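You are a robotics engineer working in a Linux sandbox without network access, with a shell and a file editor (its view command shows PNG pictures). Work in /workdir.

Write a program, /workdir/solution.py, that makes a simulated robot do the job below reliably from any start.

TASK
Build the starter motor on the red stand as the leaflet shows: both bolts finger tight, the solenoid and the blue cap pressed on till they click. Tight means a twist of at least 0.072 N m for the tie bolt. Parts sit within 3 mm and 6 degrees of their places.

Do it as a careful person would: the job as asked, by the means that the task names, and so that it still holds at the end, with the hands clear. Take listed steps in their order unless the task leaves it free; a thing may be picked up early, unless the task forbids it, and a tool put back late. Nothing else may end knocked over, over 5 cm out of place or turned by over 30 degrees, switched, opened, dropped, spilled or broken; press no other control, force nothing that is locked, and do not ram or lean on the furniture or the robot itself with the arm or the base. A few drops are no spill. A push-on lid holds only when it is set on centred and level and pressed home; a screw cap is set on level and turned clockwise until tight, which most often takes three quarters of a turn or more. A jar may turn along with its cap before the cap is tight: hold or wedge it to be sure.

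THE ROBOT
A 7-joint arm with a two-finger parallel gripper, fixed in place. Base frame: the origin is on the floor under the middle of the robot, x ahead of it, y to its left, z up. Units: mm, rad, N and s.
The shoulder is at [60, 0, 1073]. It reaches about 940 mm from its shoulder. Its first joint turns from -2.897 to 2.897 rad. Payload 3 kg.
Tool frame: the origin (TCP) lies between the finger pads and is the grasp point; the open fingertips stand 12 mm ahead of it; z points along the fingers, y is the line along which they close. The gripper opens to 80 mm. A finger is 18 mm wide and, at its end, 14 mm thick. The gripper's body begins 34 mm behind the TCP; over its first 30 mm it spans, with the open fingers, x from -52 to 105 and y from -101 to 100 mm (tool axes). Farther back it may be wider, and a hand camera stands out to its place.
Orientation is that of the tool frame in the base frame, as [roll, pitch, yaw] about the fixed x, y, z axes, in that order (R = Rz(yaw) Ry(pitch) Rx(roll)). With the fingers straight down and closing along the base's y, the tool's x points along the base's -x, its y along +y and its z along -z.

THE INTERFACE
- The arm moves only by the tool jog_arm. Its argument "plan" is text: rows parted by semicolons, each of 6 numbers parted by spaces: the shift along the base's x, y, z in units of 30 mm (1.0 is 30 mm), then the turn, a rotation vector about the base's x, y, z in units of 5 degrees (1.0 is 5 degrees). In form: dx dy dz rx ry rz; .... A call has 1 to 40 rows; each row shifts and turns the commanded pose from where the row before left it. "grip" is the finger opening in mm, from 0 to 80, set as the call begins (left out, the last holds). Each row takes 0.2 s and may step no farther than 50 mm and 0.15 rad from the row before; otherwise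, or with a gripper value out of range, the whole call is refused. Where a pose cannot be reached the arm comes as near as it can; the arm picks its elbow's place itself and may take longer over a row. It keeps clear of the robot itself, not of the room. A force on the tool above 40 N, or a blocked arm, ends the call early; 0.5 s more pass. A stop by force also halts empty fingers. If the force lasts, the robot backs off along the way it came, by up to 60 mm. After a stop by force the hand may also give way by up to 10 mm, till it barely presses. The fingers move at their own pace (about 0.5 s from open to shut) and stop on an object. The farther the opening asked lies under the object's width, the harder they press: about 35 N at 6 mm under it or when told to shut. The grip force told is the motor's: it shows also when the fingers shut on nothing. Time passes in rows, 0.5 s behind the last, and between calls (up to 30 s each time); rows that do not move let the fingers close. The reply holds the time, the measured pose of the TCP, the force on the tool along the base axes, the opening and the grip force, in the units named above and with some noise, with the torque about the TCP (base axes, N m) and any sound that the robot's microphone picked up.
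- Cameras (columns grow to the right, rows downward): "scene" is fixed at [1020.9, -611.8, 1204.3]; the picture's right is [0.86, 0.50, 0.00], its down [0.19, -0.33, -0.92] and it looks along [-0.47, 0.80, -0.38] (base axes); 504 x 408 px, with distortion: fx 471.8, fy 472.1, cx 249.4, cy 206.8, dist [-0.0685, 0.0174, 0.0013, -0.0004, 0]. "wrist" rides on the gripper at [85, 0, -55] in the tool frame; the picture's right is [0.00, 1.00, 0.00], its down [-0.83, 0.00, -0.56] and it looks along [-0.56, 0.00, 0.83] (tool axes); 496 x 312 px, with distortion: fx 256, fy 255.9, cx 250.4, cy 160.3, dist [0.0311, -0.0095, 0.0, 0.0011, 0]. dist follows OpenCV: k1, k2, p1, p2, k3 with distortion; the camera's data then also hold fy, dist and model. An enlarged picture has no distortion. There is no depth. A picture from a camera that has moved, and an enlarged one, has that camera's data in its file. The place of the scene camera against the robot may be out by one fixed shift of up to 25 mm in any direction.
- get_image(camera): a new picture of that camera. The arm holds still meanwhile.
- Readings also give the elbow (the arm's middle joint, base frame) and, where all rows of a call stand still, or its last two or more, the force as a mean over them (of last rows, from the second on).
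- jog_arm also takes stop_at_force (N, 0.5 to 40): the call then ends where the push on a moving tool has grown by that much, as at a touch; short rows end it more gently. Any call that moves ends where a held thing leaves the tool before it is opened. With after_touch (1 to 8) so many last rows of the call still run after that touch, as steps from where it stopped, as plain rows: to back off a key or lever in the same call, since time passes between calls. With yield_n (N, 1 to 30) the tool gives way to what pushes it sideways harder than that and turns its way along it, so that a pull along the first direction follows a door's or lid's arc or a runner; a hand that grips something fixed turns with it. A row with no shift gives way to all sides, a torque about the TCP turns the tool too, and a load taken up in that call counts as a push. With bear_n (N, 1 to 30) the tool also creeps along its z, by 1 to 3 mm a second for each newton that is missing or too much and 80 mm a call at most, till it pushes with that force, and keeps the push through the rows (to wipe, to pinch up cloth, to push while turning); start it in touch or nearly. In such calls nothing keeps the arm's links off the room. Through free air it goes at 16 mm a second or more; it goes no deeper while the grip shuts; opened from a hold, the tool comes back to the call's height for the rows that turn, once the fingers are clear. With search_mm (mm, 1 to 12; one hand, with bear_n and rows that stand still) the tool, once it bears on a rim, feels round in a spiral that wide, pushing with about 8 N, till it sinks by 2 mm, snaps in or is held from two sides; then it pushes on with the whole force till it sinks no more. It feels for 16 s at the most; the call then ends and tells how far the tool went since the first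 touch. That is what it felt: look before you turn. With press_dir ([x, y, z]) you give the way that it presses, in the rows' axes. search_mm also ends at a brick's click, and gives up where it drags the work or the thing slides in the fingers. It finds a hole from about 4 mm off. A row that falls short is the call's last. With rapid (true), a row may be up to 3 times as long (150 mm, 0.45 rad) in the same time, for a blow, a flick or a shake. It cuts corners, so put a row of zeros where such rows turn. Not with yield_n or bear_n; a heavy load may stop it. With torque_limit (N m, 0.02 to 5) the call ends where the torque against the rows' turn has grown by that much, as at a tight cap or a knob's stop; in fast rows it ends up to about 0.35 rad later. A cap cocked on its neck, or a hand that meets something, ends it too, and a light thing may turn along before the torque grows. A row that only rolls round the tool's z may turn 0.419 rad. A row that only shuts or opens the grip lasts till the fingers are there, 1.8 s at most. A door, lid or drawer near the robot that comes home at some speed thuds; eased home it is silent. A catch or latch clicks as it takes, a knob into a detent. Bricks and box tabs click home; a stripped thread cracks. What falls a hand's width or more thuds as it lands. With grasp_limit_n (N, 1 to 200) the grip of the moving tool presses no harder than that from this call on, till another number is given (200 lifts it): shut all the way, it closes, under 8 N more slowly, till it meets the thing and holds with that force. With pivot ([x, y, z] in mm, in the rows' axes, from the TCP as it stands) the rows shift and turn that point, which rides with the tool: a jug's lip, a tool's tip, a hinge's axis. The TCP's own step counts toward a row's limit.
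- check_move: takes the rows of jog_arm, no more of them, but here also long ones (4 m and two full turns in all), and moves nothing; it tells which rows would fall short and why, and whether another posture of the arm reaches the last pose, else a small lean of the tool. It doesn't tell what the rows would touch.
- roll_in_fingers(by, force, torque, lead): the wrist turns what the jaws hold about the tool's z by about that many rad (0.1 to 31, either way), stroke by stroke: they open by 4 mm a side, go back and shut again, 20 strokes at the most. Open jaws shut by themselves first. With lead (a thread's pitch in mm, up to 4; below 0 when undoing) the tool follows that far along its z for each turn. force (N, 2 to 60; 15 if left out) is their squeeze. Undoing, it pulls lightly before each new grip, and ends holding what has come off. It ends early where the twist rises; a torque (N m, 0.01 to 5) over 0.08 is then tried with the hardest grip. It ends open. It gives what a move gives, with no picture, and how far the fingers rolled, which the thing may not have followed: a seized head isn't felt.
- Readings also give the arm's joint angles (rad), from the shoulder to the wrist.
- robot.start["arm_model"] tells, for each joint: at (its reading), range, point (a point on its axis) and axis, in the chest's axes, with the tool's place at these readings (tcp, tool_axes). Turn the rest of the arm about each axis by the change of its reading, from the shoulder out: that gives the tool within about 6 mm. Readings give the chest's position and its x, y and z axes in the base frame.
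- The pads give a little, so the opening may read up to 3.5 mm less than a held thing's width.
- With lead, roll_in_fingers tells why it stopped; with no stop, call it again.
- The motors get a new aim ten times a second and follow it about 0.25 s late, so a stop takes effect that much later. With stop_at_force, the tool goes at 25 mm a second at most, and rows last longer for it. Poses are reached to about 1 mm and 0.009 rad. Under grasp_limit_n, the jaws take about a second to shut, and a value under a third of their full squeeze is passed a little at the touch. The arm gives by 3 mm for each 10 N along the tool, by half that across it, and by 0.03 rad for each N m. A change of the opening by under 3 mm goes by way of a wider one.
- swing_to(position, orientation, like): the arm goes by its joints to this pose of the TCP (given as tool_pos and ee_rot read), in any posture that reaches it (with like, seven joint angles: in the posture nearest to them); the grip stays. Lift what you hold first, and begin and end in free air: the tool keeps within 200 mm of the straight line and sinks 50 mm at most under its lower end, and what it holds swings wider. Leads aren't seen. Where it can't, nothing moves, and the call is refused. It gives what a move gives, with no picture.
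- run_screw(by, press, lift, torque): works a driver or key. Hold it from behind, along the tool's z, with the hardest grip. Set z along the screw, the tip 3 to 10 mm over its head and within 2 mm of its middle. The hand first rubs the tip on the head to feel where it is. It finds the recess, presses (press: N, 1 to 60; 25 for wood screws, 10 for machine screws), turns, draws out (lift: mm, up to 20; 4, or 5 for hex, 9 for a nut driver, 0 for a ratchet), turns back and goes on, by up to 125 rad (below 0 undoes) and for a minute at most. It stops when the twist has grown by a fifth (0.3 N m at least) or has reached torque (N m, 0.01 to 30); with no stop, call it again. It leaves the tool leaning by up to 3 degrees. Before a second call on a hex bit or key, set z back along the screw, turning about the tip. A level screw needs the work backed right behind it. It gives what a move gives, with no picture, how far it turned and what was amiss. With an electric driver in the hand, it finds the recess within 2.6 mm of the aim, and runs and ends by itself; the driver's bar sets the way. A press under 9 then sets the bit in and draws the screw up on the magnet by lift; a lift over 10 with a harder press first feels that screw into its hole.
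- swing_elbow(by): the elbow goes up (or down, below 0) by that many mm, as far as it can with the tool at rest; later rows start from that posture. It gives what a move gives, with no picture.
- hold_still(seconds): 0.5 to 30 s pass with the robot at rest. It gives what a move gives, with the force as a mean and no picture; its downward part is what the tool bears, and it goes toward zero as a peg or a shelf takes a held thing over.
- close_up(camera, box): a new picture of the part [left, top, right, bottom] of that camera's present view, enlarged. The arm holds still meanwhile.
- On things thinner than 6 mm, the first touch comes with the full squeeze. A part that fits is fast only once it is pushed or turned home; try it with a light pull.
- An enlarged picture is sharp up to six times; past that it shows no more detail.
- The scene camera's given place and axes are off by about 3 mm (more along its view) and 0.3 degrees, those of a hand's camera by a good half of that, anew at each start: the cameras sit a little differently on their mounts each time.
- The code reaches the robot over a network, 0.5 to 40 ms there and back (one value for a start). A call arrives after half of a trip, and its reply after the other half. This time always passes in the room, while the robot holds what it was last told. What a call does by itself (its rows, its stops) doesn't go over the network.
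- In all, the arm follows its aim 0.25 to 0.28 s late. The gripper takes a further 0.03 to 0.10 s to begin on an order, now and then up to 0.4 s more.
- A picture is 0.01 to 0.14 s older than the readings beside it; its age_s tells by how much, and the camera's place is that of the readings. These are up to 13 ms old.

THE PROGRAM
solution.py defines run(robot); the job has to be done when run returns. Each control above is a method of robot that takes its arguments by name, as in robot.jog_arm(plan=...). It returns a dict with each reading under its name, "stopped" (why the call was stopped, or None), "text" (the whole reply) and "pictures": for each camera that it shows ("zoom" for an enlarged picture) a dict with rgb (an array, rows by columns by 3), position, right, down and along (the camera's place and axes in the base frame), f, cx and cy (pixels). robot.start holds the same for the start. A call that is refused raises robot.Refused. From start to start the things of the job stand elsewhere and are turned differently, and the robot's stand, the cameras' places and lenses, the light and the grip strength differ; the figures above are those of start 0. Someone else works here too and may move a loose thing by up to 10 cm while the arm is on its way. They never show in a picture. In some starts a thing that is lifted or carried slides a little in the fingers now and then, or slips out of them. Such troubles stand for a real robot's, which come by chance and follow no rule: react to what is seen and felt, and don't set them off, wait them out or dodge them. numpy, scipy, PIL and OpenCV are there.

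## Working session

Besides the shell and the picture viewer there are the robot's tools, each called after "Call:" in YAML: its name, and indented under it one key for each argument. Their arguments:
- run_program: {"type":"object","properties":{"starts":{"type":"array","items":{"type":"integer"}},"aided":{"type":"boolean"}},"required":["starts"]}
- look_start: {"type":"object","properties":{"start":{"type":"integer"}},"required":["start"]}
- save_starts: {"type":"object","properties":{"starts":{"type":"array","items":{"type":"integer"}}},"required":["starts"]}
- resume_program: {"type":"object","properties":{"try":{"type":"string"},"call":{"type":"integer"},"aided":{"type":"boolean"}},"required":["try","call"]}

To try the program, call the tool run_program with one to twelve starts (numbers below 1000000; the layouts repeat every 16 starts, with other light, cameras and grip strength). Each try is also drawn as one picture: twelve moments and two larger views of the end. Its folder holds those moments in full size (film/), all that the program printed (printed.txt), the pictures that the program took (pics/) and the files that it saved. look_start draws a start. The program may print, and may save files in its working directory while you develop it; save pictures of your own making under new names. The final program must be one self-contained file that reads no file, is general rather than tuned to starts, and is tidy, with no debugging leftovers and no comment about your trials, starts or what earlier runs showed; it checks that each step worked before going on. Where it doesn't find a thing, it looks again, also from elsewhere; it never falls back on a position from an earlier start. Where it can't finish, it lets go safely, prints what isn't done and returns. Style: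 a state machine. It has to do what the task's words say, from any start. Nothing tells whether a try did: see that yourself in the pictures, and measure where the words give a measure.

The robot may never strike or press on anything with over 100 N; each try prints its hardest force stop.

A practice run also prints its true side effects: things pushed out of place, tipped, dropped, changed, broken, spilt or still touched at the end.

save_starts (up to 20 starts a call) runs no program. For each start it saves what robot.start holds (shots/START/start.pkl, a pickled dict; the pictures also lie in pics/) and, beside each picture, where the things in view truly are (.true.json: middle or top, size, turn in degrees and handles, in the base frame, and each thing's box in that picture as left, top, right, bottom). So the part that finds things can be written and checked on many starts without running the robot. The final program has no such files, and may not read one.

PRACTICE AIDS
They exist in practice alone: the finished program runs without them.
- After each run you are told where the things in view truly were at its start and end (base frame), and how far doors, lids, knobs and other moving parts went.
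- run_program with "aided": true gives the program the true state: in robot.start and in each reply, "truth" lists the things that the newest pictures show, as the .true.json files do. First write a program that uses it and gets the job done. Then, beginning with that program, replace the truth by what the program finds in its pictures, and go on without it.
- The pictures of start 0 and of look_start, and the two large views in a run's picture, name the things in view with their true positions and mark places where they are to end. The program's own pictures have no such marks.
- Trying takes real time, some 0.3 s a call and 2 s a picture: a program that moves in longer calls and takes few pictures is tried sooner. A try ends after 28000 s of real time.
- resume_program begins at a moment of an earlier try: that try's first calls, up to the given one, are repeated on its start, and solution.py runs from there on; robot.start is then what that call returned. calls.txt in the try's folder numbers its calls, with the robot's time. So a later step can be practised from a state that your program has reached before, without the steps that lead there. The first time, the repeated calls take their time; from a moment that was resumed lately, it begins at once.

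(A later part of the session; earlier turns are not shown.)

```bash
cd /workdir && cat src/c_vision.py
```

```text
# ---------------------------------------------------------------------------- pictures

def sample(image, pixels):
    flat = pixels.reshape(-1, 2).astype(np.float32)
    padded = np.vstack([flat, np.zeros((1024 - len(flat) % 1024, 2), np.float32)])
    values = cv2.remap(image, padded.reshape(-1, 1024, 2), None, cv2.INTER_LINEAR,
                       borderMode=cv2.BORDER_REPLICATE)
    return values.reshape(len(padded), -1)[:len(flat)].reshape(pixels.shape[:-1] + image.shape[2:])


def peaks(image, count, apart):
    """The values and pixels of an image's highest peaks."""
    image, found = image.copy(), []
    for _ in range(count):
        _, value, _, pixel = cv2.minMaxLoc(image)
        found.append((value, pixel))
        cv2.circle(image, pixel, apart, -1, -1)
    return found


def edge_field(tones):
    """Per pixel: the edge's strength (0 to 1) times the cos and sin of twice its normal's angle."""
    gx = cv2.Sobel(tones, cv2.CV_32F, 1, 0, scale=1 / 8)
    gy = cv2.Sobel(tones, cv2.CV_32F, 0, 1, scale=1 / 8)
    mean = np.full(3, 1 / 3, np.float32)
    cos, sin = (gx * gx - gy * gy) @ mean, (2 * gx * gy) @ mean
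    return np.dstack([cos, sin]) / (np.hypot(cos, sin)[..., None] + 0.02 ** 2)


def doubled(directions):
    """The cos and sin of twice the angles of these unit vectors."""
    x, y = np.moveaxis(directions, -1, 0)
    return np.stack([x * x - y * y, 2 * x * y], -1)


COMPASS = circle(1, 0)[::2, :2].T   # eight directions of an edge, doubled


class Picture:
    """An enlarged picture with its camera's pose; mount corrects that pose."""

    def __init__(self, data, mount=np.eye(4), screens=()):
        self.rgb, self.f = data['rgb'], data['f']
        self.middle = np.array([data['cx'], data['cy']])
        self.told = shift(*data['position'])
        axes = np.column_stack([data['right'], data['down'], data['along']])
        self.told[:3, :3] = Rotation.from_matrix(axes).as_matrix()
        self.pose = self.told @ mount
        self.screens = list(screens)

    @property
    def eye(self):
        return self.pose[:3, 3]

    def pixels(self, in_camera):
        return self.middle + self.f * in_camera[..., :2] / np.maximum(in_camera[..., 2:], 1)

    def project(self, points):
        return self.pixels(apply(inv(self.pose), points))

    def on_level(self, pixels, z):
        """Where the pixels' rays meet the level plane at height z."""
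        flat = (np.asarray(pixels, float) - self.middle) / self.f
        rays = flat @ self.pose[:3, :2].T + self.pose[:3, 2]
        return self.eye + rays * (z - self.eye[2]) / np.minimum(rays[..., 2:], -0.05)

    def holds(self, pixels, margin=3):
        limit = np.array(self.rgb.shape[1::-1]) - 1 - margin
        return ((pixels > margin) & (pixels < limit)).all(-1)

    @property
    def scale(self):
        """Pixels per mm on the bench."""
        return self.f / (self.eye[2] - BENCH_HEIGHT)

    def scale_at(self, points):
        return self.f / np.maximum((points - self.eye) @ self.pose[:3, 2], 1)

    @cached_property
    def tones(self):
        """Logarithmic colours, in which an edge is as plain in the shade as in the light."""
        return np.log(cv2.GaussianBlur(self.rgb.astype(np.float32), (0, 0), 0.9) + 25)

    @cached_property
    def edges(self):
        return edge_field(self.tones)

    @cached_property
    def hues(self):
        """Per pixel: how much redder than green it is, and how much greener than blue."""
        return self.tones[..., :2] - self.tones[..., 1:]

    def mask(self, shapes):
        """The pixels that show the convex hulls of these sets of points."""
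        mask = np.zeros(self.rgb.shape[:2], np.uint8)
        for points in shapes:
            if (self.scale_at(points) < self.f).all():
                cv2.fillConvexPoly(mask, cv2.convexHull(self.project(points).astype(np.int32)), 1)
        return mask

    def keep_new_edges(self, earlier, level, known):
        """Wipes out the edges that an earlier picture from here shows too, and those of known shapes."""
        pixels = np.dstack(np.indices(self.rgb.shape[:2])[::-1])
        there = earlier.project(self.on_level(pixels, level))
        new, old = (np.sqrt(strength / (1 - strength))
                    for strength in (norm(self.edges, axis=2), sample(norm(earlier.edges, axis=2), there)))
        old[(self.mask(known) > 0) | ~earlier.holds(there)] = 100
        gain = new - cv2.dilate(old, np.ones((5, 5)))
        self.edges = self.edges * np.clip(1.5 * gain - 0.4, 0, 1)[..., None]

    def wipe_known_edges(self):
        """Wipes out the edges of the things that are known to be in view."""
        known = np.zeros((*self.rgb.shape[:2], 8), np.uint8)
        for solids, pose in self.screens:
            _, pixels, normals = self.outline(solids, pose, 1)
            columns, rows = pixels.round().astype(int).T
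            known[rows, columns] |= doubled(normals) @ COMPASS > 0.6
        known = cv2.dilate(known, np.ones((3 + 2 * int(self.scale),) * 2))
        self.edges = self.edges * (1 - np.take_along_axis(known, (self.edges @ COMPASS).argmax(2)[..., None], 2))

    def outline(self, solids, pose, gap, whole=False):
        """The points of a thing's edges, their pixels and normals; if whole, also those out of sight."""
        back = inv(pose)
        screens = [(others, back @ where) for others, where in self.screens if not whole]
        points, directions = outline(solids, apply(back, self.eye), gap, screens)
        pixels = self.project(apply(pose, points))
        along = self.project(apply(pose, points + 0.1 * directions)) - pixels
        lengths = norm(along, axis=1) + 1e-9
        normals = along[:, ::-1] * (1, -1) / lengths[:, None]
        shares = lengths / (0.1 * self.scale_at(apply(pose, points)).max(initial=0.1))
        keep = (np.diff(np.floor(np.cumsum(shares)), prepend=0) > 0) & (self.holds(pixels) | whole)
        return points[keep], pixels[keep], normals[keep]

    def agreement(self, pixels, normals, blur=0):
        """How well the picture's edges run across the normals at these pixels (-1 to 1)."""
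        edges = cv2.GaussianBlur(self.edges, (0, 0), blur) if blur else self.edges
        return (sample(edges, pixels) * doubled(normals)).sum(-1)

    def nearest_edges(self, pixels, normals, reach):
        """The way along each normal to the likeliest edge (pixels), and that edge's weight."""
        steps = np.arange(-np.ceil(reach) - 2.5, np.ceil(reach) + 3)
        tones = sample(self.tones, pixels[:, None] + normals[:, None] * steps[:, None])
        slope = np.sqrt((np.diff(tones, axis=1) ** 2).mean(2))
        before, here, after = slope[:, :-2], slope[:, 1:-1], slope[:, 2:]
        offsets = steps[1:-2] + 0.5
        merit = np.sqrt(here) * ((here >= before) & (here > after)) * np.exp(-(offsets / reach) ** 2)
        best = np.arange(len(pixels)), merit.argmax(1)
        before, here, after = before[best], here[best], after[best]
        fraction = 0.5 * (after - before) / np.maximum(2 * here - before - after, 1e-6)
        weights = here ** 2 / (here ** 2 + 0.025 ** 2) * (merit[best] > 0)
        return offsets[best[1]] + np.clip(fraction, -1, 1), weights


def edge_equations(picture, solids, pose, reach, gap):
    """Normal equations for the twist of a thing, in its own frame, that lays it on the edges."""
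    points, pixels, normals = picture.outline(solids, pose, gap)
    if len(points) < 10:
        return np.zeros((6, 6)), np.zeros(6)
    scale = picture.scale_at(apply(pose, points)).mean()
    reach = max(reach * scale, 1.2)
    offsets, weights = picture.nearest_edges(pixels, normals, reach)
    weights = weights / (1 + (offsets / (0.7 * reach)) ** 2) ** 2
    nudges = np.diag([1e-2] * 3 + [1e-4] * 3)
    rates = np.column_stack([
        ((picture.project(apply(pose @ twist(nudge), points)) - pixels) * normals).sum(1) / nudge.sum()
        for nudge in nudges])
    return rates.T @ (rates * weights[:, None]) / 20, rates.T @ (offsets * weights) / 20


def fit(pictures, solids, pose, freedom, gap=0.8, reaches=(1.2, 0.8, 0.5, 0.35, 0.25), about=None):
    """Refines a pose. freedom: how far it may be off, as a twist in the frame about, or its own."""
    stiffness = 1 / (np.array(freedom, float) ** 2 + 1e-12)
    link = np.eye(6) if about is None else twist_map(inv(pose) @ about)
    moved = np.zeros(6)
    for reach in reaches:
        a, b = map(sum, zip(*(edge_equations(picture, solids, pose, reach, gap) for picture in pictures)))
        step = np.linalg.solve(link.T @ a @ link + np.diag(stiffness), link.T @ b - stiffness * moved)
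        moved += step
        pose = pose @ twist(link @ step)
    return pose


def likeness(pictures, solids, pose, gap=0.8):
    """The share of a thing's outline that the pictures show at this pose."""
    marks = np.concatenate([p.agreement(*p.outline(solids, pose, gap)[1:]) for p in pictures])
    return marks.sum() / (len(marks) + 10)


def least_likeness(pictures, solids, pose):
    """The likeness of the edges in the direction that shows worst, which no straight edge can feign."""
    shares, counts = [], []
    for picture in pictures:
        _, pixels, normals = picture.outline(solids, pose, 0.8)
        lacking = max(0.4 * len(picture.outline(solids, pose, 0.8, whole=True)[0]) - len(pixels), 10)
        shown = normals.T * picture.agreement(pixels, normals) @ normals
        shares.append(linalg.eigvalsh(shown, normals.T @ normals + lacking / 2 * np.eye(2))[0])
        counts.append(len(pixels) + 10)
    return np.average(shares, weights=counts)


LEVEL = np.eye(3)[:2]


def best_shift(pictures, solids, pose, span, axes=LEVEL, gap=1.5):
    """The best pose on a grid of shifts along two axes, and before it its score."""
    steps = np.linspace(-span, span, max(21, int(span)) if span > 3 else 9 if span else 1)
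    shifts = np.array(list(itertools.product(steps, steps))) @ axes
    total, count = np.zeros(len(shifts)), 10
    for picture in pictures:
        points, _, normals = picture.outline(solids, pose, gap)
        blur = picture.scale_at(pose[:3, 3]) * span / len(steps)
        pixels = picture.project(apply(pose, points) + shifts[:, None])
        total, count = total + picture.agreement(pixels, normals, blur).sum(1), count + len(points)
    return total.max() / count, shift(*shifts[total.argmax()]) @ pose


def best_of(scored):
    return max(scored, key=lambda option: option[0])


def search(pictures, solids, pose, span, yaws=(0,), axes=LEVEL, gap=1.5):
    """The best pose on a grid of shifts and of turns about the thing's own axis."""
    return best_of(best_shift(pictures, solids, pose @ turn('z', yaw), span, axes, gap) for yaw in yaws)[1]


def find_near(pictures, kind, pose, span, gap=0.8):
    """The part of this kind that stands within span of the pose, however it is turned."""
    yaws = kind.yaws
    angular = kind.period and not kind.keyed and gap < 1
    body = kind.solids[:1] if kind.keyed else kind.solids[:2]
    pose = search(pictures, body, pose, span, yaws[::2] if angular else (0,), gap=2 * gap)
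    if span > 5:
        pose = search(pictures, body, pose, span / 5, gap=2 * gap)
    if kind.keyed or angular:
        pose = search(pictures[:2], kind.solids, pose, 0.6 * (gap < 1), yaws[::1 + (gap > 1)], gap=3 * gap)
    pose = fit(pictures, kind.solids, pose, (2, 2, 0, 0, 0, kind.spin), gap, (0.7, 0.4, 0.25))
    return Thing(kind, pose, likeness(pictures, kind.solids, pose, gap))


def refit(pictures, kind, pose, span=1.6):
    """The part of this kind that stands about as the pose says."""
    yaws = np.arange(-12, 13, 2) if kind.keyed else kind.yaws
    part = Thing(kind, search(pictures, kind.solids, pose, span, yaws))
    lean = 0.01 * (kind is not BOLT_HEAD)
    part.pose = fit(pictures, kind.solids, part.pose, (1, 1, 1, lean, lean, kind.spin), about=part.neck)
    part.score = likeness(pictures, kind.solids, part.pose)
    return part


def likeliest(things):
    return max(things, key=lambda thing: thing.score)


class Matcher:
    """Tells how well a picture shows an outline, to within some slack, at many places at once."""
    BORDER = 120

    def __init__(self, picture, slack):
        self.picture, self.slack, self.cell = picture, slack, picture.scale * slack / 1.5
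        shown = np.maximum(2 * picture.edges @ COMPASS - norm(picture.edges, axis=2, keepdims=True), 0) ** 2
        shown = cv2.dilate(shown.astype(np.float32), np.ones((round(1.5 * self.cell) | 1,) * 2))
        shown = cv2.resize(cv2.GaussianBlur(shown, (0, 0), 0.7 * self.cell), None, fx=1 / self.cell, fy=1 / self.cell)
        self.size = np.array(shown.shape[1::-1])
        self.shown = np.pad(np.moveaxis(shown, 2, 0), [(0,), (self.BORDER,), (self.BORDER,)])

    def scores(self, solids, attitudes, places):
        """For each attitude of the solids: their scores at all the places."""
        picture, centre = self.picture, places.mean(0)
        cells = np.clip((picture.project(places) + 0.5) / self.cell - 0.5, -20, self.size + 20)
        first = np.floor(cells.min(0)).astype(int)
        windows = sliding_window_view(self.shown, (cells - first).max(0).astype(int)[::-1] + 2, (1, 2))
        for attitude in attitudes:
            _, pixels, normals = picture.outline(solids, shift(*centre) @ attitude, max(self.slack, 1.2), whole=True)
            corners = ((pixels - picture.project(centre)) / self.cell).round().astype(int) + first + self.BORDER
            columns, rows = np.clip(corners, 0, np.array(windows.shape[2:0:-1]) - 1).T
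            yield sample(windows[(doubled(normals) @ COMPASS).argmax(1), rows, columns].sum(0), cells - first) / (len(rows) + 1)


def leanings(most, step):
    """Turns that lean an upright axis by up to so much, all round."""
    for lean in np.linspace(0, most, 2 * round(most / 2 / step) + 1):
        for yaw in np.linspace(0, 360, max(1, round(360 * np.sin(np.radians(lean)) / step)), False):
            yield turn('z', yaw) @ turn('y', lean)


def cube(centre, span, gap):
    return centre + np.mgrid[-span:span:gap, -span:span:gap, -span:span:gap].reshape(3, -1).T


def best_matches(matchers, kind, turns, places):
    """For each turn of a part: the part with its middle at the place that suits best. The best come first."""
    attitudes = [turned @ shift(z=-kind.height / 2) for turned in turns]
    body, found = kind.solids[:1] if kind.keyed else kind.solids, []
    for attitude, *scores in zip(attitudes, *(matcher.scores(body, attitudes, places) for matcher in matchers)):
        found.append(Thing(kind, shift(*places[sum(scores).argmax()]) @ attitude, sum(scores).max()))
    return sorted(found, key=lambda thing: -thing.score)


def find_fallen(pictures, kind, places, possible):
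    """The likeliest poses of a part that has its middle near one of the places, however it lies or leans."""
    step, rough, fine = np.clip(700 / kind.size, 9, 20), [], []
    matchers = [Matcher(picture, kind.slack) for picture in pictures]
    for thing in best_matches(matchers, kind, leanings(90 if kind.reversible else 180, step), places):
        if len(rough) < 10 and possible(thing) and not any(
                norm(thing.middle - other.middle) < kind.size / 8 and lean_of(inv(other.pose) @ thing.pose) < 1.8 * step
                for other in rough):
            rough.append(thing)
    matchers = [Matcher(picture, kind.slack / 3) for picture in pictures]
    for thing in rough:
        turns = [shift(*-thing.pose[:3, 3]) @ thing.pose @ turned for turned in leanings(1.1 * step, step / 3.3)]
        near = cube(thing.middle, 1.7 * kind.slack, kind.slack / 4)
        fine += itertools.islice(filter(possible, best_matches(matchers, kind, turns, near)), 1)
    swing = min(0.15, 8 / kind.height)
    for thing in sorted(fine, key=lambda thing: -thing.score)[:4]:
        yaws = np.linspace(0, kind.period, 12 if kind.period else 1, False)
        pose = search(pictures, kind.solids, thing.pose, 1.5, yaws, gap=2)
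        pose = fit(pictures, kind.solids, pose, (3, 3, 3, swing, swing, 2 * kind.spin), 1.2,
                   about=pose @ shift(z=kind.height / 2))
        yield Thing(kind, pose, least_likeness(pictures, kind.solids, pose))


def brass_spots(pictures, bench_hue):
    """Places at which two of the pictures show brass, no larger than a bolt's head."""
    rays = []
    for picture in pictures:
        brass = np.clip((picture.hues - bench_hue) @ (-0.5, 1), 0, 0.4)
        size = 3.5 * picture.scale
        spots = cv2.GaussianBlur(brass, (0, 0), size) - 1.5 * cv2.GaussianBlur(brass, (0, 0), 3 * size)
        rays.append([(picture.eye, unit(picture.on_level(pixel, 0) - picture.eye))
                     for value, pixel in peaks(spots, 4, int(4 * size)) if value > 0.02])
    for first, second in itertools.combinations(rays, 2):
        for (eye, ray), (other_eye, other_ray) in itertools.product(first, second):
            near, far = np.linalg.lstsq(np.c_[ray, -other_ray], other_eye - eye, rcond=None)[0]
            ends = eye + near * ray, other_eye + far * other_ray
            if norm(ends[0] - ends[1]) < 6 and ends[0][2] > BENCH_HEIGHT - 10:
                yield np.mean(ends, 0)


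def bolt_at(pictures, head, relief):
    """The bolt whose head is at this place, whichever way it points."""
    yaws, leans = np.radians(np.mgrid[0:360:1.5, 0:170:1.5])
    axes = np.dstack([np.cos(yaws) * np.sin(leans), np.sin(yaws) * np.sin(leans), np.cos(leans)])
    shafts, scores = head - axes[:, :, None] * np.arange(12, 142, 8)[:, None], 0
    for picture in pictures:
        pixels = picture.project(shafts)
        normals = unit(pixels[:, :, -1:] - pixels[:, :, :1])[..., ::-1] * (1, -1)
        aside = normals * picture.scale_at(shafts)[..., None] * BOLT.solids[2].radius
        for side in (pixels - aside, pixels + aside):
            scores = scores + (picture.agreement(side, normals, picture.scale_at(head)) * picture.holds(side)).mean(2)
    borne = (relief.gap(shafts, 0).min(2) < 12) & (shafts[:, :, -1, 2] > relief.floor - 3)
    found = []
    for _, (lean, yaw) in peaks((scores + 1) * borne, 4, 3):
        frame = shift(*head) @ turn('z', 1.5 * yaw) @ turn('y', 1.5 * lean)
        pose = search(pictures, BOLT.solids, frame @ shift(z=-141), 1.5, BOLT.yaws[::3])
        pose = fit(pictures, BOLT.solids, pose, (1, 1, 1, 0.02, 0.02, 0.1), 1.2, (1.5, 1, 0.7, 0.4), frame)
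        found.append(Thing(BOLT, pose, likeness(pictures, BOLT.solids, pose)))
    return likeliest(found)


def find_in_hand(pictures, part, hand):
    """The pose of a part in the fingers, in which it may have spun, slid down or swung."""
    kind, up, across = part.kind, np.array([0.0, 0.0, 1.0]), hand[:3, 1]
    yaws = np.arange(-12, 13, 3) if kind.period and kind is not CAN else (0,)
    if kind is BOLT:
        yaws = np.arange(-30, 30, 6)
    spin = 0.03 * bool(kind.period)
    pose = search(pictures, kind.solids, shift(z=-5) @ part.pose, 7, yaws, np.array([up, 0.2 * across]))
    pose = fit(pictures, kind.solids, pose, (0.5, 0.5, 0.5, 0.01, 0.01, spin), about=shift(*hand[:3, 3]))
    found = [(likeness(pictures, kind.solids, pose), pose)]
    if found[0][0] < 0.42:
        swings = [best_shift(pictures, kind.solids, shift(z=-slid) @ hand @ turn('y', tilt) @ inv(hand) @ part.pose, 9,
                             np.array([up, 0.6 * np.cross(across, up)]))
                  for tilt in np.arange(-30, 30, min(4, 150 / kind.height)) for slid in (2, 19)]
        for _, pose in sorted(swings, key=lambda swing: -swing[0])[:4]:
            pose = search(pictures, kind.solids, pose, 0, yaws)
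            pose = fit(pictures, kind.solids, pose, (1, 1, 1, 0.02, 0.04, 0.02), about=hand)
            found.append((likeness(pictures, kind.solids, pose) - 0.05 - 0.006 * lean_of(inv(part.pose) @ pose), pose))
    return best_of(found)[1]


def twist_map(pose):
    """The matrix that carries a small twist from a frame into the frame that pose is given in."""
    axes, origin = pose[:3, :3], pose[:3, 3]
    return np.block([[axes, np.cross(origin, axes.T).T], [np.zeros((3, 3)), axes]])


def fit_mount(pictures, solids, pose):
    """Fits an upright thing together with the way in which the camera sits on the hand."""
    stiffness = 1 / np.array([20, 20, 20, 1e-6, 1e-6, 0.1, 3, 3, 3, 0.005, 0.005, 0.005]) ** 2
    moved = np.zeros(12)
    for span in (10, 3, 0, 0, 0):
        matrix, vector = np.diag(stiffness), -stiffness * moved
        for picture in pictures:
            own = pose
            if span:
                own = search([picture], solids, pose, span, axes=picture.pose[:3, :2].T, gap=3)
                own = fit([picture], solids, own, (3, 3, 3, 0, 0, 0.03), 2, (1.2, 0.7, 0.4))
            a, b = edge_equations(picture, solids, own, 0.3, 1.2)
            apart = inv(pose) @ own
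            b = b + a @ np.r_[apart[:3, 3], rotation_between(np.eye(4), apart)]
            link = np.hstack([np.eye(6), -twist_map(inv(pose) @ picture.pose)])
            matrix, vector = matrix + link.T @ a @ link, vector + link.T @ b
        step = np.linalg.solve(matrix, vector)
        moved += step
        pose = pose @ twist(step[:6])
        for picture in pictures:
            picture.pose = picture.pose @ twist(step[6:])
    return pose, inv(pictures[0].told) @ pictures[0].pose


class Chart:
    """A level grid of 1 mm cells on which pictures are laid."""

    def __init__(self, frame, x_range, y_range):
        self.frame = frame @ shift(x_range[0], y_range[0])
        self.size = np.array([np.ptp(x_range), np.ptp(y_range)])

    def lay(self, picture, image):
        """The image as it falls on the grid: the patch, its valid cells and its first cell."""
        height, width = image.shape[:2]
        corners = np.array([(0, 0), (width, 0), (width, height), (0, height)], float)
        cells = apply(inv(self.frame), picture.on_level(corners, self.frame[2, 3]))[:, :2]
        low, high = (np.clip(v, -150, self.size + 150).astype(int) for v in (cells.min(0), cells.max(0)))
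        lens = np.array([[picture.f, 0, picture.middle[0]], [0, picture.f, picture.middle[1]], [0, 0, 1]])
        warp = lens @ (inv(picture.pose) @ self.frame @ shift(*low))[:3, [0, 1, 3]]
        patch, valid = (cv2.warpPerspective(source, warp, tuple(np.maximum(high - low, 8)), borderMode=border,
                                            flags=cv2.INTER_LINEAR | cv2.WARP_INVERSE_MAP)
                        for source, border in ((image, cv2.BORDER_REPLICATE),
                                               (np.ones((height, width), np.float32), cv2.BORDER_CONSTANT)))
        return patch, valid, low

    def paste(self, patch, first, scale=1.0):
        return cv2.warpAffine(patch, np.c_[np.eye(2) * scale, first], tuple(self.size))

    def circle_scores(self, pictures, circle_sets):
        """For each set of circles (radius, height): how plainly it shows around each cell."""
        sums = np.zeros((len(circle_sets), 2, *self.size[::-1]), np.float32)
        for picture in pictures:
            tones, valid, low = self.lay(picture, picture.tones)
            edges = edge_field(tones) * valid[..., None]
            eye = apply(inv(self.frame), picture.eye)
            for (total, seen), circles in zip(sums, circle_sets):
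                for radius, height in circles:
                    scale = 1 - height / eye[2]
                    half = int(radius / scale) + 3
                    spots = np.arange(-half, half + 1) + 1j * np.arange(-half, half + 1)[:, None]
                    ring = np.exp(-(abs(spots) - radius / scale) ** 2)
                    ring = ring / ring.sum() * np.exp(2j * np.angle(spots))
                    score = cv2.filter2D(edges[..., 0], -1, ring.real) + cv2.filter2D(edges[..., 1], -1, ring.imag)
                    weight = cv2.blur(valid, ring.shape, borderType=cv2.BORDER_CONSTANT) ** 4
                    first = eye[:2] + (low - eye[:2]) * scale
                    total += self.paste(score * weight, first, scale)
                    seen += self.paste(weight, first, scale)
        return [total / (seen + 0.3 * len(circles)) for (total, seen), circles in zip(sums, circle_sets)]

    def peaks(self, score, count, apart=14):
        """The poses of the highest peaks, with their scores."""
        return [(value, self.frame @ shift(*cell)) for value, cell in peaks(score, count, apart)]


def red_patches(picture):
    """Places within reach, at the stand's height, where the picture shows red; the largest first."""
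    redness = picture.hues @ (1, -1.2)
    mask = (redness > np.median(redness) + 0.25).astype(np.uint8)
    _, _, stats, middles = cv2.connectedComponentsWithStats(cv2.morphologyEx(mask, cv2.MORPH_CLOSE, np.ones((5, 5))))
    places = picture.on_level(middles[1:], BENCH_HEIGHT + 35)
    areas = stats[1:, cv2.CC_STAT_AREA] / picture.scale_at(places) ** 2
    return [places[i] for i in np.argsort(-areas)
            if 2000 < areas[i] < 35000 and 300 < norm((places[i] - SHOULDER)[:2]) < 820]
```

```bash
cd /workdir && cat src/d_arm.py src/e_bench.py
```

```text
# ---------------------------------------------------------------------------- the arm

SHOULDER = np.array([60.0, 0.0, 1073.0])
FINGERS_DOWN = np.diag([-1.0, 1.0, -1.0, 1.0])
CAMERA_PLACE = np.array([85.0, 0.0, -55.0])
CAMERA_SQUINT = 34.3    # between the fingers and the hand camera's axis
SETTLING_ROWS = 3
PAD_MIDDLE = 3          # ahead of the TCP


def attitude(heading, tilt=0.0):
    """The hand with its camera facing the heading and its fingers tilted that way from plumb."""
    return turn('z', heading) @ turn('y', -tilt) @ FINGERS_DOWN


def bearing_of(point):
    return np.degrees(np.arctan2(point[1] - SHOULDER[1], point[0] - SHOULDER[0]))


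def coordinates(hand):
    """The hand's place, its lean as a level rotation vector, and its heading.

    The heading is counted so that the last joint's stop is never crossed.
    """
    x, y, z = hand[:3, 2]
    lean = np.array([y, -x, 0]) * np.arctan2(np.hypot(x, y), -z) / (np.hypot(x, y) + 1e-12)
    middle = bearing_of(hand[:3, 3]) + 45
    heading = yaw_of(twist(np.r_[0, 0, 0, -lean]) @ hand @ FINGERS_DOWN)
    return np.r_[hand[:3, 3], np.degrees(lean[:2]), middle + wrap(heading - middle)]


def hand_at(place):
    return twist(np.r_[place[:3], np.radians(place[3:5]), 0]) @ attitude(place[5])


def heading_of(hand):
    return coordinates(hand)[5]


def posture(hand):
    """The likeliest posture of the arm at this pose of the hand.

    Returns the frame of the wrist joint (x up the forearm, y to its left), and the room
    that is left to the nearest limit, in mm or degrees; below 0 the pose is out of reach.
    """
    across, along = hand[:3, 1], hand[:3, 2]
    last = bearing_of(hand[:3, 3]) - heading_of(hand) + np.arange(-90, 91, 3)
    left = np.outer(np.cos(np.radians(last)), across) + np.outer(np.sin(np.radians(last)), hand[:3, 0])
    offset = np.cross(left, along)
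    wrist = apply(hand, (0, 0, -207)) + 88 * offset
    span, home = norm(SHOULDER - wrist, axis=1), unit(SHOULDER - wrist)
    up = unit((0, 0, 1) - home * home[:, 2:])
    side = np.cross(home, up)
    angle = np.arccos(np.clip((span ** 2 + 393 ** 2 - 327 ** 2) / (2 * span * 393), -1, 1)) + 0.21
    on_home, on_up, on_side = ((left * axis).sum(1) for axis in (home, up, side))
    sine = -on_home / np.tan(angle) / np.hypot(on_up, on_side)
    swivel = np.arcsin(np.clip(sine, -1, 1)) - np.arctan2(on_up, on_side)
    elbow = up * np.cos(swivel)[:, None] + side * np.sin(swivel)[:, None]
    forearm = home * np.cos(angle)[:, None] + elbow * np.sin(angle)[:, None]
    roll = np.degrees(np.arccos(np.clip((np.cross(home, elbow) * left).sum(1), -1, 1)))
    bend = np.degrees(np.arctan2((forearm * offset).sum(1), -forearm @ along))
    room = np.min([716 - span, span - 230, 50 - abs(np.degrees(swivel)), 140 - roll, bend + 26, 170 - bend,
                   last + 198, 108 - last, 100 * (1 - abs(sine))], 0)
    best = np.argmin(20 * np.degrees(swivel) ** 2 + roll ** 2 + 1000 * np.maximum(3 - room, 0))
    frame = shift(*wrist[best])
    frame[:3, :3] = np.column_stack([forearm[best], left[best], np.cross(forearm[best], left[best])])
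    return frame, room[best]


def reach_left(hand):
    return posture(hand)[1]


def finger_boxes(opening):
    inner = opening / 2
    return [box(-half, half, inner + near, inner + far, back, front, yaw)
            for half, near, far, back, front in ((9, 0, 14.5, -7, 12), (10.5, 7, 21, -16, -7),
                                                 (10.5, 12, 27, -34, -16))
            for yaw in (0, 180)]


def rows_along(corners, step):
    """Poses along the lines through the corners, eased at both ends if the steps are long."""
    places = np.array([coordinates(corner) for corner in corners])
    ways = np.diff(places, axis=0)
    rows = np.maximum(norm(ways[:, :3], axis=1) / step, (norm(ways[:, 3:5], axis=1) + abs(ways[:, 5])) / 6.5)
    marks = np.r_[0, np.cumsum(rows + 1e-6)]
    count = int(marks[-1]) + 1
    speeds = np.r_[0.3, 0.7, np.ones(count - 1), 0.7, 0.3] if step > 10 and count > 1 else np.ones(count)
    return [hand_at(place) for place in interp1d(marks / marks[-1], places, axis=0)(
        np.minimum(np.cumsum(speeds) / speeds.sum(), 1))]


def stepped(pose, row):
    """The pose after a shift along the base axes and a turn about them."""
    result = twist(row) @ pose
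    result[:3, 3] = pose[:3, 3] + row[:3]
    return result


def row_between(start, end):
    return np.r_[end[:3, 3] - start[:3, 3], rotation_between(start, end)]


def nearest_on_path(poses, pose):
    between = [stepped(start, share * row_between(start, end))
               for start, end in itertools.pairwise(poses) for share in np.linspace(0, 1, 11)]
    return min(between, key=lambda other: norm(row_between(other, pose) * (1, 1, 1, 50, 50, 50)))


class Arm:
    """Moves the hand. It keeps track of the pose aimed at, which the arm meets only roughly."""

    def __init__(self, robot):
        self.robot = robot
        self.aim, self.samples, self.sounds = None, 0, ''
        self.note(robot.hold_still(seconds=0.5), disturbed=True)

    def note(self, reply, path=(), disturbed=False):
        self.reply = reply
        roll, pitch, yaw = np.degrees(reply['ee_rot'])
        self.pose = shift(*reply['tool_pos']) @ turn('z', yaw) @ turn('y', pitch) @ turn('x', roll)
        self.force = np.array(reply['ft_force'])
        self.opening, self.joints = reply['gripper_width'], np.degrees(reply['joint angles'])
        self.sounds += f' {reply.get("heard") or ""}'.rstrip()
        self.stopped = reply['stopped']
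        if path and not self.stopped and norm((self.pose - self.aim)[:3, 3]) > 15:
            self.stopped = 'the hand did not get there'
        if self.stopped and "row's line" in reply['text'] and path:
            self.aim = nearest_on_path(path, self.pose)
        elif disturbed or self.stopped:
            self.aim, self.samples = self.pose.copy(), int(norm(self.force) < 3)
        elif norm(self.force) < 5:
            self.samples = min(self.samples + 1, 12)
            self.aim = stepped(self.aim, row_between(self.aim, self.pose) / self.samples)
        return self.stopped

    def follow(self, poses, **options):
        """Runs through the poses, a row each. Returns why it stopped early, if it did."""
        for first in range(0, len(poses), 40):
            path = [self.aim, *poses[first:first + 40]]
            rows = [row_between(*pair) / np.repeat((30, np.radians(5)), 3) for pair in itertools.pairwise(path)]
            plan = '; '.join(' '.join(f'{value:.5f}' for value in row) for row in rows)
            self.aim = path[-1]
            if self.note(self.robot.jog_arm(plan=plan, **options), path):
                break
        return self.stopped

    def move(self, *goals, step=35.0, **options):
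        legs = [rows_along(ends, step) for ends in itertools.pairwise((self.aim, *goals))]
        return self.follow(sum(legs, []) + [goals[-1]] * SETTLING_ROWS, **options)

    def align(self, goal, within=0.55):
        """Goes to a near goal and corrects what the readings show to be missing sideways."""
        for _ in range(4):
            if self.move(goal):
                break
            miss = self.pose[:2, 3] - goal[:2, 3]
            if norm(miss) < within:
                break
            self.aim = shift(*(0.6 * miss)) @ goal
        return self.stopped

    def rise(self, by, step=35.0, **options):
        return self.move(shift(z=by) @ self.aim, step=step, **options)

    def grip(self, opening, **options):
        self.follow([self.aim] * 2, grip=float(np.clip(opening, 0, 80)), **options)

    def roll_to(self, angle):
        """Rolls the hand till the last joint is at this angle."""
        way = angle - self.joints[6]
        self.follow([self.aim @ turn('z', part) for part in np.linspace(0, way, 2 + int(abs(way) / 8))])

    def raise_elbow(self):
        """Brings the elbow back over the arm, if it has strayed to one side."""
        side = unit(np.cross(posture(self.pose)[0][:3, 3] - SHOULDER, (0, 0, 1)))
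        if abs((self.reply['elbow'] - SHOULDER) @ side) > 40:
            self.note(self.robot.swing_elbow(by=200), disturbed=True)

    def is_twisted(self):
        return lean_of(self.pose) > 140 and (abs(self.joints[2]) > 75 or abs(self.joints[4]) > 100)

    def straighten(self, goal):
        """Swings to the goal in a plain posture. The hand has to be well clear of everything."""
        plain = np.radians([bearing_of(goal[:3, 3]), 0, 0, 130, 0, 50, 0])
        orientation = Rotation.from_matrix(goal[:3, :3]).as_euler('xyz')
        self.note(self.robot.swing_to(position=goal[:3, 3].tolist(), orientation=orientation.tolist(),
                                      like=plain.tolist()), disturbed=True)


class HandCamera:
    def __init__(self, robot, arm):
        self.robot, self.arm = robot, arm
        self.whole = Picture(robot.get_image(camera='wrist')['pictures']['wrist'])
        self.on_hand = inv(arm.pose) @ self.whole.told
        self.mount = np.eye(4)

    def shoot(self, points, most=6.0):
        """An enlarged picture that just holds the points, as far as they are in view."""
        size = np.array(self.whole.rgb.shape[1::-1], float)
        in_camera = apply(inv(self.arm.pose @ self.on_hand @ self.mount), np.reshape(points, (-1, 3)))
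        pixels = np.clip(self.whole.pixels(in_camera), 0, size)
        most = min(most, 8 * max(in_camera[:, 2].mean(), 50) / self.whole.f)
        extent = size * np.clip((np.ptp(pixels, axis=0) / size).max() * 1.03, 1 / most, 0.98)
        corner = np.clip((pixels.min(0) + pixels.max(0) - extent) / 2, 0, size - extent)
        reply = self.robot.close_up(camera='wrist', box=[round(v) for v in (*corner, *(corner + extent))])
        fingers = (finger_boxes(self.arm.opening), self.arm.pose)
        return Picture(reply['pictures']['zoom'], self.mount, [fingers])


def viewpoint(target, heading, slant, distance, off_axis=8):
    """The hand's pose from which the camera sees the target at this slant from plumb."""
    hand = attitude(heading, slant + off_axis - CAMERA_SQUINT)
    eye = np.asarray(target) - attitude(heading, slant)[:3, 2] * distance
    return shift(*(eye - apply(hand, CAMERA_PLACE))) @ hand


# ---------------------------------------------------------------------------- the bench

def box_points(solids, gap):
    """Points on the faces of boxes."""
    found = []
    for solid in solids:
        low, high = np.r_[solid.corners.min(0), solid.foot], np.r_[solid.corners.max(0), solid.top]
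        grid = np.array(list(itertools.product(
            *(np.linspace(a, b, int((b - a) / gap) + 2) for a, b in zip(low, high)))))
        found.append(grid[((grid == low) | (grid == high)).any(1)])
    return np.vstack(found)


class Relief:
    """The heights of the things on the bench, once for each margin that is to be kept from them."""
    MARGINS = (0, 2, 4, 7, 12, 20, 32, 50)

    def __init__(self, chart, clutter, hulls):
        self.floor, self.back, self.size = chart.frame[2, 3], inv(chart.frame), chart.size
        heights = clutter.copy()
        for hull in sorted((apply(self.back, hull) for hull in hulls), key=lambda hull: hull[:, 2].max()):
            cv2.fillConvexPoly(heights, cv2.convexHull(hull[:, :2].round().astype(np.int32)), int(hull[:, 2].max()))
        self.layers = np.zeros((*heights.shape, len(self.MARGINS)), np.int16)
        for index, growth in enumerate(np.diff(self.MARGINS, prepend=0)):
            heights = cv2.dilate(heights, cv2.getStructuringElement(cv2.MORPH_ELLIPSE, (2 * growth + 1,) * 2))
            self.layers[..., index] = heights + self.MARGINS[index] * (heights > 0)

    def gaps(self, points):
        """For each point and margin: how far the point could sink."""
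        local = apply(self.back, points)
        cells = np.clip(local[..., :2] + 0.5, 0, self.size - 1).astype(int)
        return local[..., 2:] - self.layers[cells[..., 1], cells[..., 0]]

    def gap(self, points, margin):
        return self.gaps(points)[..., self.MARGINS.index(margin)]

    def height_at(self, points, margin=0):
        """How high above the bench the things under the points reach."""
        return points[..., 2] - self.floor - self.gap(points, margin)

    def nearness(self, points, least, wanted):
        """The cost of the points' keeping less than the wanted margin; infinite under the least."""
        kept = max(itertools.compress(self.MARGINS, self.gaps(points).min(0) > 0.6), default=-1)
        return np.inf if kept < least else 10 * max(1 - kept / wanted, 0) ** 2


class Bench:
    """What is known of the bench and the things on it."""
    X_RANGE, Y_RANGE = (-560, 660), (-260, 400)     # the part that is searched, in the stand's frame

    def __init__(self, stand):
        self.stand, self.block, self.wood = stand, None, None
        self.chart = Chart(stand, self.X_RANGE, self.Y_RANGE)
        self.clutter = np.zeros(self.chart.size[::-1], np.uint8)    # heights, on the chart
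        self.loose, self.fitted = [], []

    @property
    def height(self):
        return self.stand[2, 3]

    @property
    def hue(self):
        return -np.diff(self.wood)

    def fixtures(self):
        found = [([*STAND, STAND_FOOT, *STAND_SCREWS], self.stand)]
        return found if self.block is None else [*found, (BLOCK, self.block)]

    def solids_near(self, point, distance, but=None):
        """What stands around a point, but for the thing at a pose, as (solids, pose)."""
        things = [(t.kind.solids, t.pose) for t in self.loose + self.fitted if t.pose is not but]
        near = [([s for s in solids if s.distance(apply(inv(pose), point)) < distance], pose)
                for solids, pose in self.fixtures() + things]
        return [(solids, pose) for solids, pose in near if solids]

    def floors_at(self, point):
        """The heights of the surfaces on which a thing may stand there, the highest first."""
        found = [self.height]
        for solid, pose in ((STAND_FOOT, self.stand), (STAND[-1], self.stand), (BLOCK[0], self.block)):
            if pose is not None and solid.distance(np.r_[apply(inv(pose), point)[:2], solid.top - 1]) < 0:
                found.append(self.height + solid.top)
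        return found[::-1]

    def relief(self, *without):
        hulls = [apply(pose, hull) for solids, pose in self.fixtures() for solid in solids for hull in solid.hulls()]
        hulls += [hull for thing in self.loose + self.fitted if thing not in without for hull in thing.hulls()]
        return Relief(self.chart, self.clutter, hulls)

    def is_tight_for(self, hand):
        """Whether the arm, at this pose of the hand, is near things whose place or its own is in doubt."""
        return (Relief(self.chart, self.clutter, []).gap(arm_points(hand), 32).min() < 0
                or self.relief().gap(apply(posture(hand)[0], FOREARM_POINTS), 50).min() < 30)

    def hovering(self, thing):
        """How far a thing's lowest point is above the floor under it."""
        lowest = min(thing.skin(), key=lambda point: point[2])
        return lowest[2] - next((floor for floor in self.floors_at(lowest) if floor < thing.middle[2]), self.height)

    def bears(self, relief, thing):
        """Whether a thing can be at rest like this: it is no known one, and neither floats nor pierces the floor."""
        if any(other.kind is thing.kind and norm(other.middle - thing.middle) < 8 for other in self.loose + self.fitted):
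            return False
        holes = np.vstack([self.stand[:3, 3], apply(self.block, [(0, 0, 0), (*SPARE_HOLE, 0)])])
        in_hole = lean_of(thing.pose) < 20 and norm((holes - thing.pose[:3, 3])[:, :2], axis=1).min() < 10
        return relief.gap(thing.skin(), 4).min() < 3 and (in_hole or self.hovering(thing) > -6)

    def set_down(self, pictures, thing):
        """The pose of a thing laid flat on the floor under it, if the pictures bear that out."""
        solids, middle, axis = thing.kind.solids, shift(*thing.middle), thing.pose[:3, 2]
        miss = min((lean_of(rest) - lean_of(thing.pose) for rest in thing.kind.rests), key=abs)
        righting = twist(np.r_[0, 0, 0, np.radians(miss) * unit(np.cross((0, 0, 1), axis))])
        flat = Thing(thing.kind, middle @ righting @ inv(middle) @ thing.pose)
        pose = fit(pictures, solids, shift(z=-self.hovering(flat)) @ flat.pose, (2, 2, 0, 0, 0, 0.03), about=middle)
        return pose if likeness(pictures, solids, pose) > 0.8 * likeness(pictures, solids, thing.pose) else thing.pose

    def crowding(self, relief, point):
        """How hemmed in a place is: the mean height of its horizon, and more where it is far out."""
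        radii = np.arange(15, 220, 8)
        around = np.array([circle(radius, 0) for radius in radii]) + (*point[:2], self.height)
        horizon = np.degrees(np.arctan2(-relief.gap(around, 7), radii[:, None])).max(0).mean()
        beyond = max(norm((point - SHOULDER)[:2]) - 700, 0) / 8 + max(-170 - apply(inv(self.stand), point)[1], 0)
        return horizon + beyond

    def free_spots(self, thing, count):
        """Places on the bare bench, within easy reach, at which a thing can be put down."""
        bare = self.relief().layers[..., 0] == 0
        room = cv2.distanceTransform(bare.astype(np.uint8), cv2.DIST_L2, 5)
        places = apply(self.chart.frame, np.dstack([*np.indices(bare.shape)[::-1], 0 * bare]))
        reach = norm((places - SHOULDER)[..., :2], axis=2)
        allowed = (380 < reach) & (reach < 660) & (apply(inv(self.stand), places)[..., 1] > -170)
        way = norm(places - thing.pose[:3, 3], axis=2) + norm(places - self.stand[:3, 3], axis=2)
        return [pose[:3, 3] for _, pose in self.chart.peaks(np.minimum(room, 80) * allowed / (1 + way / 1500), count, 70)]

    def hue_fits(self, pictures, thing):
        body = thing.kind.solids[0]
        points = np.vstack([circle(0.85 * r, z) for r, z in body.section if r > body.radius / 2])
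        hues = [np.median(sample(p.hues, p.project(apply(thing.pose, points))), 0) for p in pictures]
        allowed = 0.14 + 0.2 * norm(thing.kind.hue) ** 2
        return min(norm(hue - self.hue - thing.kind.hue) for hue in hues) < allowed

    def views_of(self, pictures, thing):
        """The pictures that hold the thing, the nearest first."""
        views = [p for p in pictures if p.holds(p.project(thing.middle), 10)]
        return sorted(views, key=lambda p: norm(p.eye - thing.middle))

    def has_room_for(self, thing):
        taken = [(other.middle, other.kind.solids[0].radius) for other in self.loose]
        taken += [(apply(self.stand, (*solid.at, 0)), solid.radius) for solid in STAND[:-1]]
        return all(norm((thing.middle - place)[:2]) > 0.7 * (radius + thing.kind.solids[0].radius)
                   for place, radius in taken)

    def find_block(self, pictures):
        """Finds the wooden block by the armature that stands in it."""
        circles = [(r, z + ARMATURE.rests_at) for r, z in ARMATURE.marks]
        score, = self.chart.circle_scores(pictures, [circles])
        for _, pose in self.chart.peaks(score, 6):
            views = self.views_of(pictures, Thing(ARMATURE, pose @ shift(45, -35)))[:3]
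            if views:
                pose = search(views, BLOCK, pose, 5, np.arange(-12, 13, 2), gap=4)
                pose = fit(views, BLOCK, pose, (3, 3, 0, 0, 0, 0.03), 3, (2, 1.2, 0.8))
                if likeness(views, BLOCK, pose, 3) > 0.4:
                    self.block = pose
                    self.loose += [Thing(ARMATURE, pose @ shift(z=ARMATURE.rests_at)),
                                   *(Thing(BOLT, pose @ shift(x, 0, BOLT.rests_at)) for x in BOLT_HOLES)]
                    return

    def find_things(self, pictures, wanted):
        """Adds those of the wanted parts (a list of kinds) that stand in the pictures."""
        kinds = [kind for kind in KINDS if kind in wanted]
        scores = self.chart.circle_scores(pictures, [[(r, z + k.rests_at) for r, z in k.marks] for k in kinds])
        leads = [(value, kind, pose) for kind, score in zip(kinds, scores)
                 for value, pose in self.chart.peaks(score, 40) if value > 0.17]
        wanted, doubtful = list(wanted), []

        def admit(thing, least):
            if thing.score > least and thing.kind in wanted and self.has_room_for(thing):
                wanted.remove(thing.kind)
                self.loose.append(thing)

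        for _, kind, pose in sorted(leads, key=lambda lead: -lead[0]):
            pose[2, 3] = self.height + kind.rests_at if kind.rests_at else self.floors_at(pose[:3, 3])[0]
            guess = Thing(kind, pose)
            views = self.views_of(pictures, guess)[:3]
            if (views and kind in wanted and sum(thing.kind is kind for thing in doubtful) < 9
                    and self.has_room_for(guess) and self.hue_fits(views, guess)):
                doubtful.append(find_near(views, kind, pose, 4, 1.5))
                admit(doubtful[-1], 0.62)
        for thing in sorted(doubtful, key=lambda thing: -thing.score):
            admit(thing, 0.28)

    def find_changes(self, pictures, earlier_pictures, kind):
        """Leads to a lost part: the places at which the pictures show something new of its size."""
        relief, total, count = self.relief(), 0, 0.5
        places = apply(self.stand, np.mgrid[slice(*self.X_RANGE, 5), -235:330:5, 5:260:10].reshape(3, -1).T)
        places = places[(relief.gap(places, 0) > 0) & (relief.gap(places, 4) < kind.size / 2)]
        places = places[Relief(self.chart, self.clutter, []).height_at(places) < 30]
        things = [hull for thing in self.loose + self.fitted for hull in thing.hulls()]
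        for picture, earlier in zip(pictures, earlier_pictures):
            (fingers, hand), blur = picture.screens[0], picture.scale * kind.size / 4
            fingers = [apply(hand, finger.hulls()[0] * (1.2, 0.92, 1.1)) for finger in fingers]
            picture.keep_new_edges(earlier, self.height, things + fingers)
            news = cv2.GaussianBlur(norm(picture.edges, axis=2), (0, 0), blur)
            if kind is not BOLT:    # a lone straight edge counts for little
                news -= 0.7 * norm(cv2.GaussianBlur(picture.edges, (0, 0), blur), axis=2)
            pixels = picture.project(places)
            total, count = total + blur * sample(news, pixels) * picture.holds(pixels), count + picture.holds(pixels)
        scores = total / count
        for _ in range(3):
            place = places[scores.argmax()]
            yield Thing(kind, shift(*place) @ shift(z=-kind.height / 2), scores.max())
            scores[norm((places - place)[:, :2], axis=1) < 25 + kind.size / 2] = 0

    def find_stray(self, pictures, kind, centre, span):
        """The likeliest part of this kind, not known yet, that the pictures show around a place."""
        relief = self.relief()
        if kind is BOLT:
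            heads = [head for head in brass_spots(pictures, self.hue) if not self.solids_near(head, 1)]
            found = [bolt_at(pictures, head, relief) for head in heads[:6]]
        else:
            places = cube(centre, span, 0.8 * kind.slack)
            margin = next(margin for margin in relief.MARGINS if margin > kind.size / 4)
            borne = (relief.gap(places, margin) < kind.size / 2) & (places[:, 2] > self.height)
            found = find_fallen(pictures, kind, np.vstack([places[borne], centre]), partial(self.bears, relief))
        stray = likeliest([Thing(kind, shift(*centre)), *found])
        if kind.reversible and lean_of(stray.pose) > 90:
            stray.pose = stray.pose @ shift(z=kind.height) @ turn('x', 180)
        return stray

    def find_clutter(self, pictures):
        """Takes whatever else covers the back of the bench for an obstacle.

        The pale leaflet leans back; the dark toolbox rises straight from its foot.
        """
        votes = 0
        for picture in pictures:
            shapes = [thing.bounds(5) for thing in self.loose]
            shapes += [apply(pose, box_points([s], 500)) for solids, pose in picture.screens
                       for s in solids if isinstance(s, Prism)]
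            wooden = norm(cv2.blur(picture.hues, (5, 5)) - self.hue, axis=2) < 0.09
            light = picture.tones[..., 2] > self.wood[2] - 0.15
            layers = np.dstack([wooden, ~wooden, ~wooden & light]) * (1 - picture.mask(shapes)[..., None])
            patch, valid, first = self.chart.lay(picture, np.dstack([layers, picture.tones[..., 0]]))
            patch[..., 3] = -np.gradient(patch[..., 3], axis=0) * patch[..., :2].sum(2)
            votes = votes + self.chart.paste(patch * valid[..., None], first)
        bare, covered, pale, darkening = np.moveaxis(votes, 2, 0)
        mask = (covered > 3 * bare + 0.5).astype(np.uint8)
        mask[:100 - self.Y_RANGE[0]] = 0
        mask = cv2.morphologyEx(mask, cv2.MORPH_OPEN, np.ones((11, 11)))
        depth = cv2.morphologyEx(np.maximum.accumulate(mask), cv2.MORPH_CLOSE, np.ones((1, 121))).cumsum(0)
        upright = np.convolve((mask * (depth < 20) * (covered - 3 * pale)).sum(0), np.ones(41), 'same') > 0
        upright &= depth.any(0)
        self.clutter = np.minimum(LEAFLET_SLOPE * depth, 255).astype(np.uint8)
        if upright.any():
            first = int(np.median((depth[:, upright] > 0).argmax(0))) - 25
            foot = first + darkening[first:first + 28, upright].sum(1).argmax() + TOOLBOX_SHADOW
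            self.clutter[:, upright] = 0
            self.clutter[foot:, ndimage.maximum_filter(upright, 21)] = TOOLBOX_HEIGHT
```

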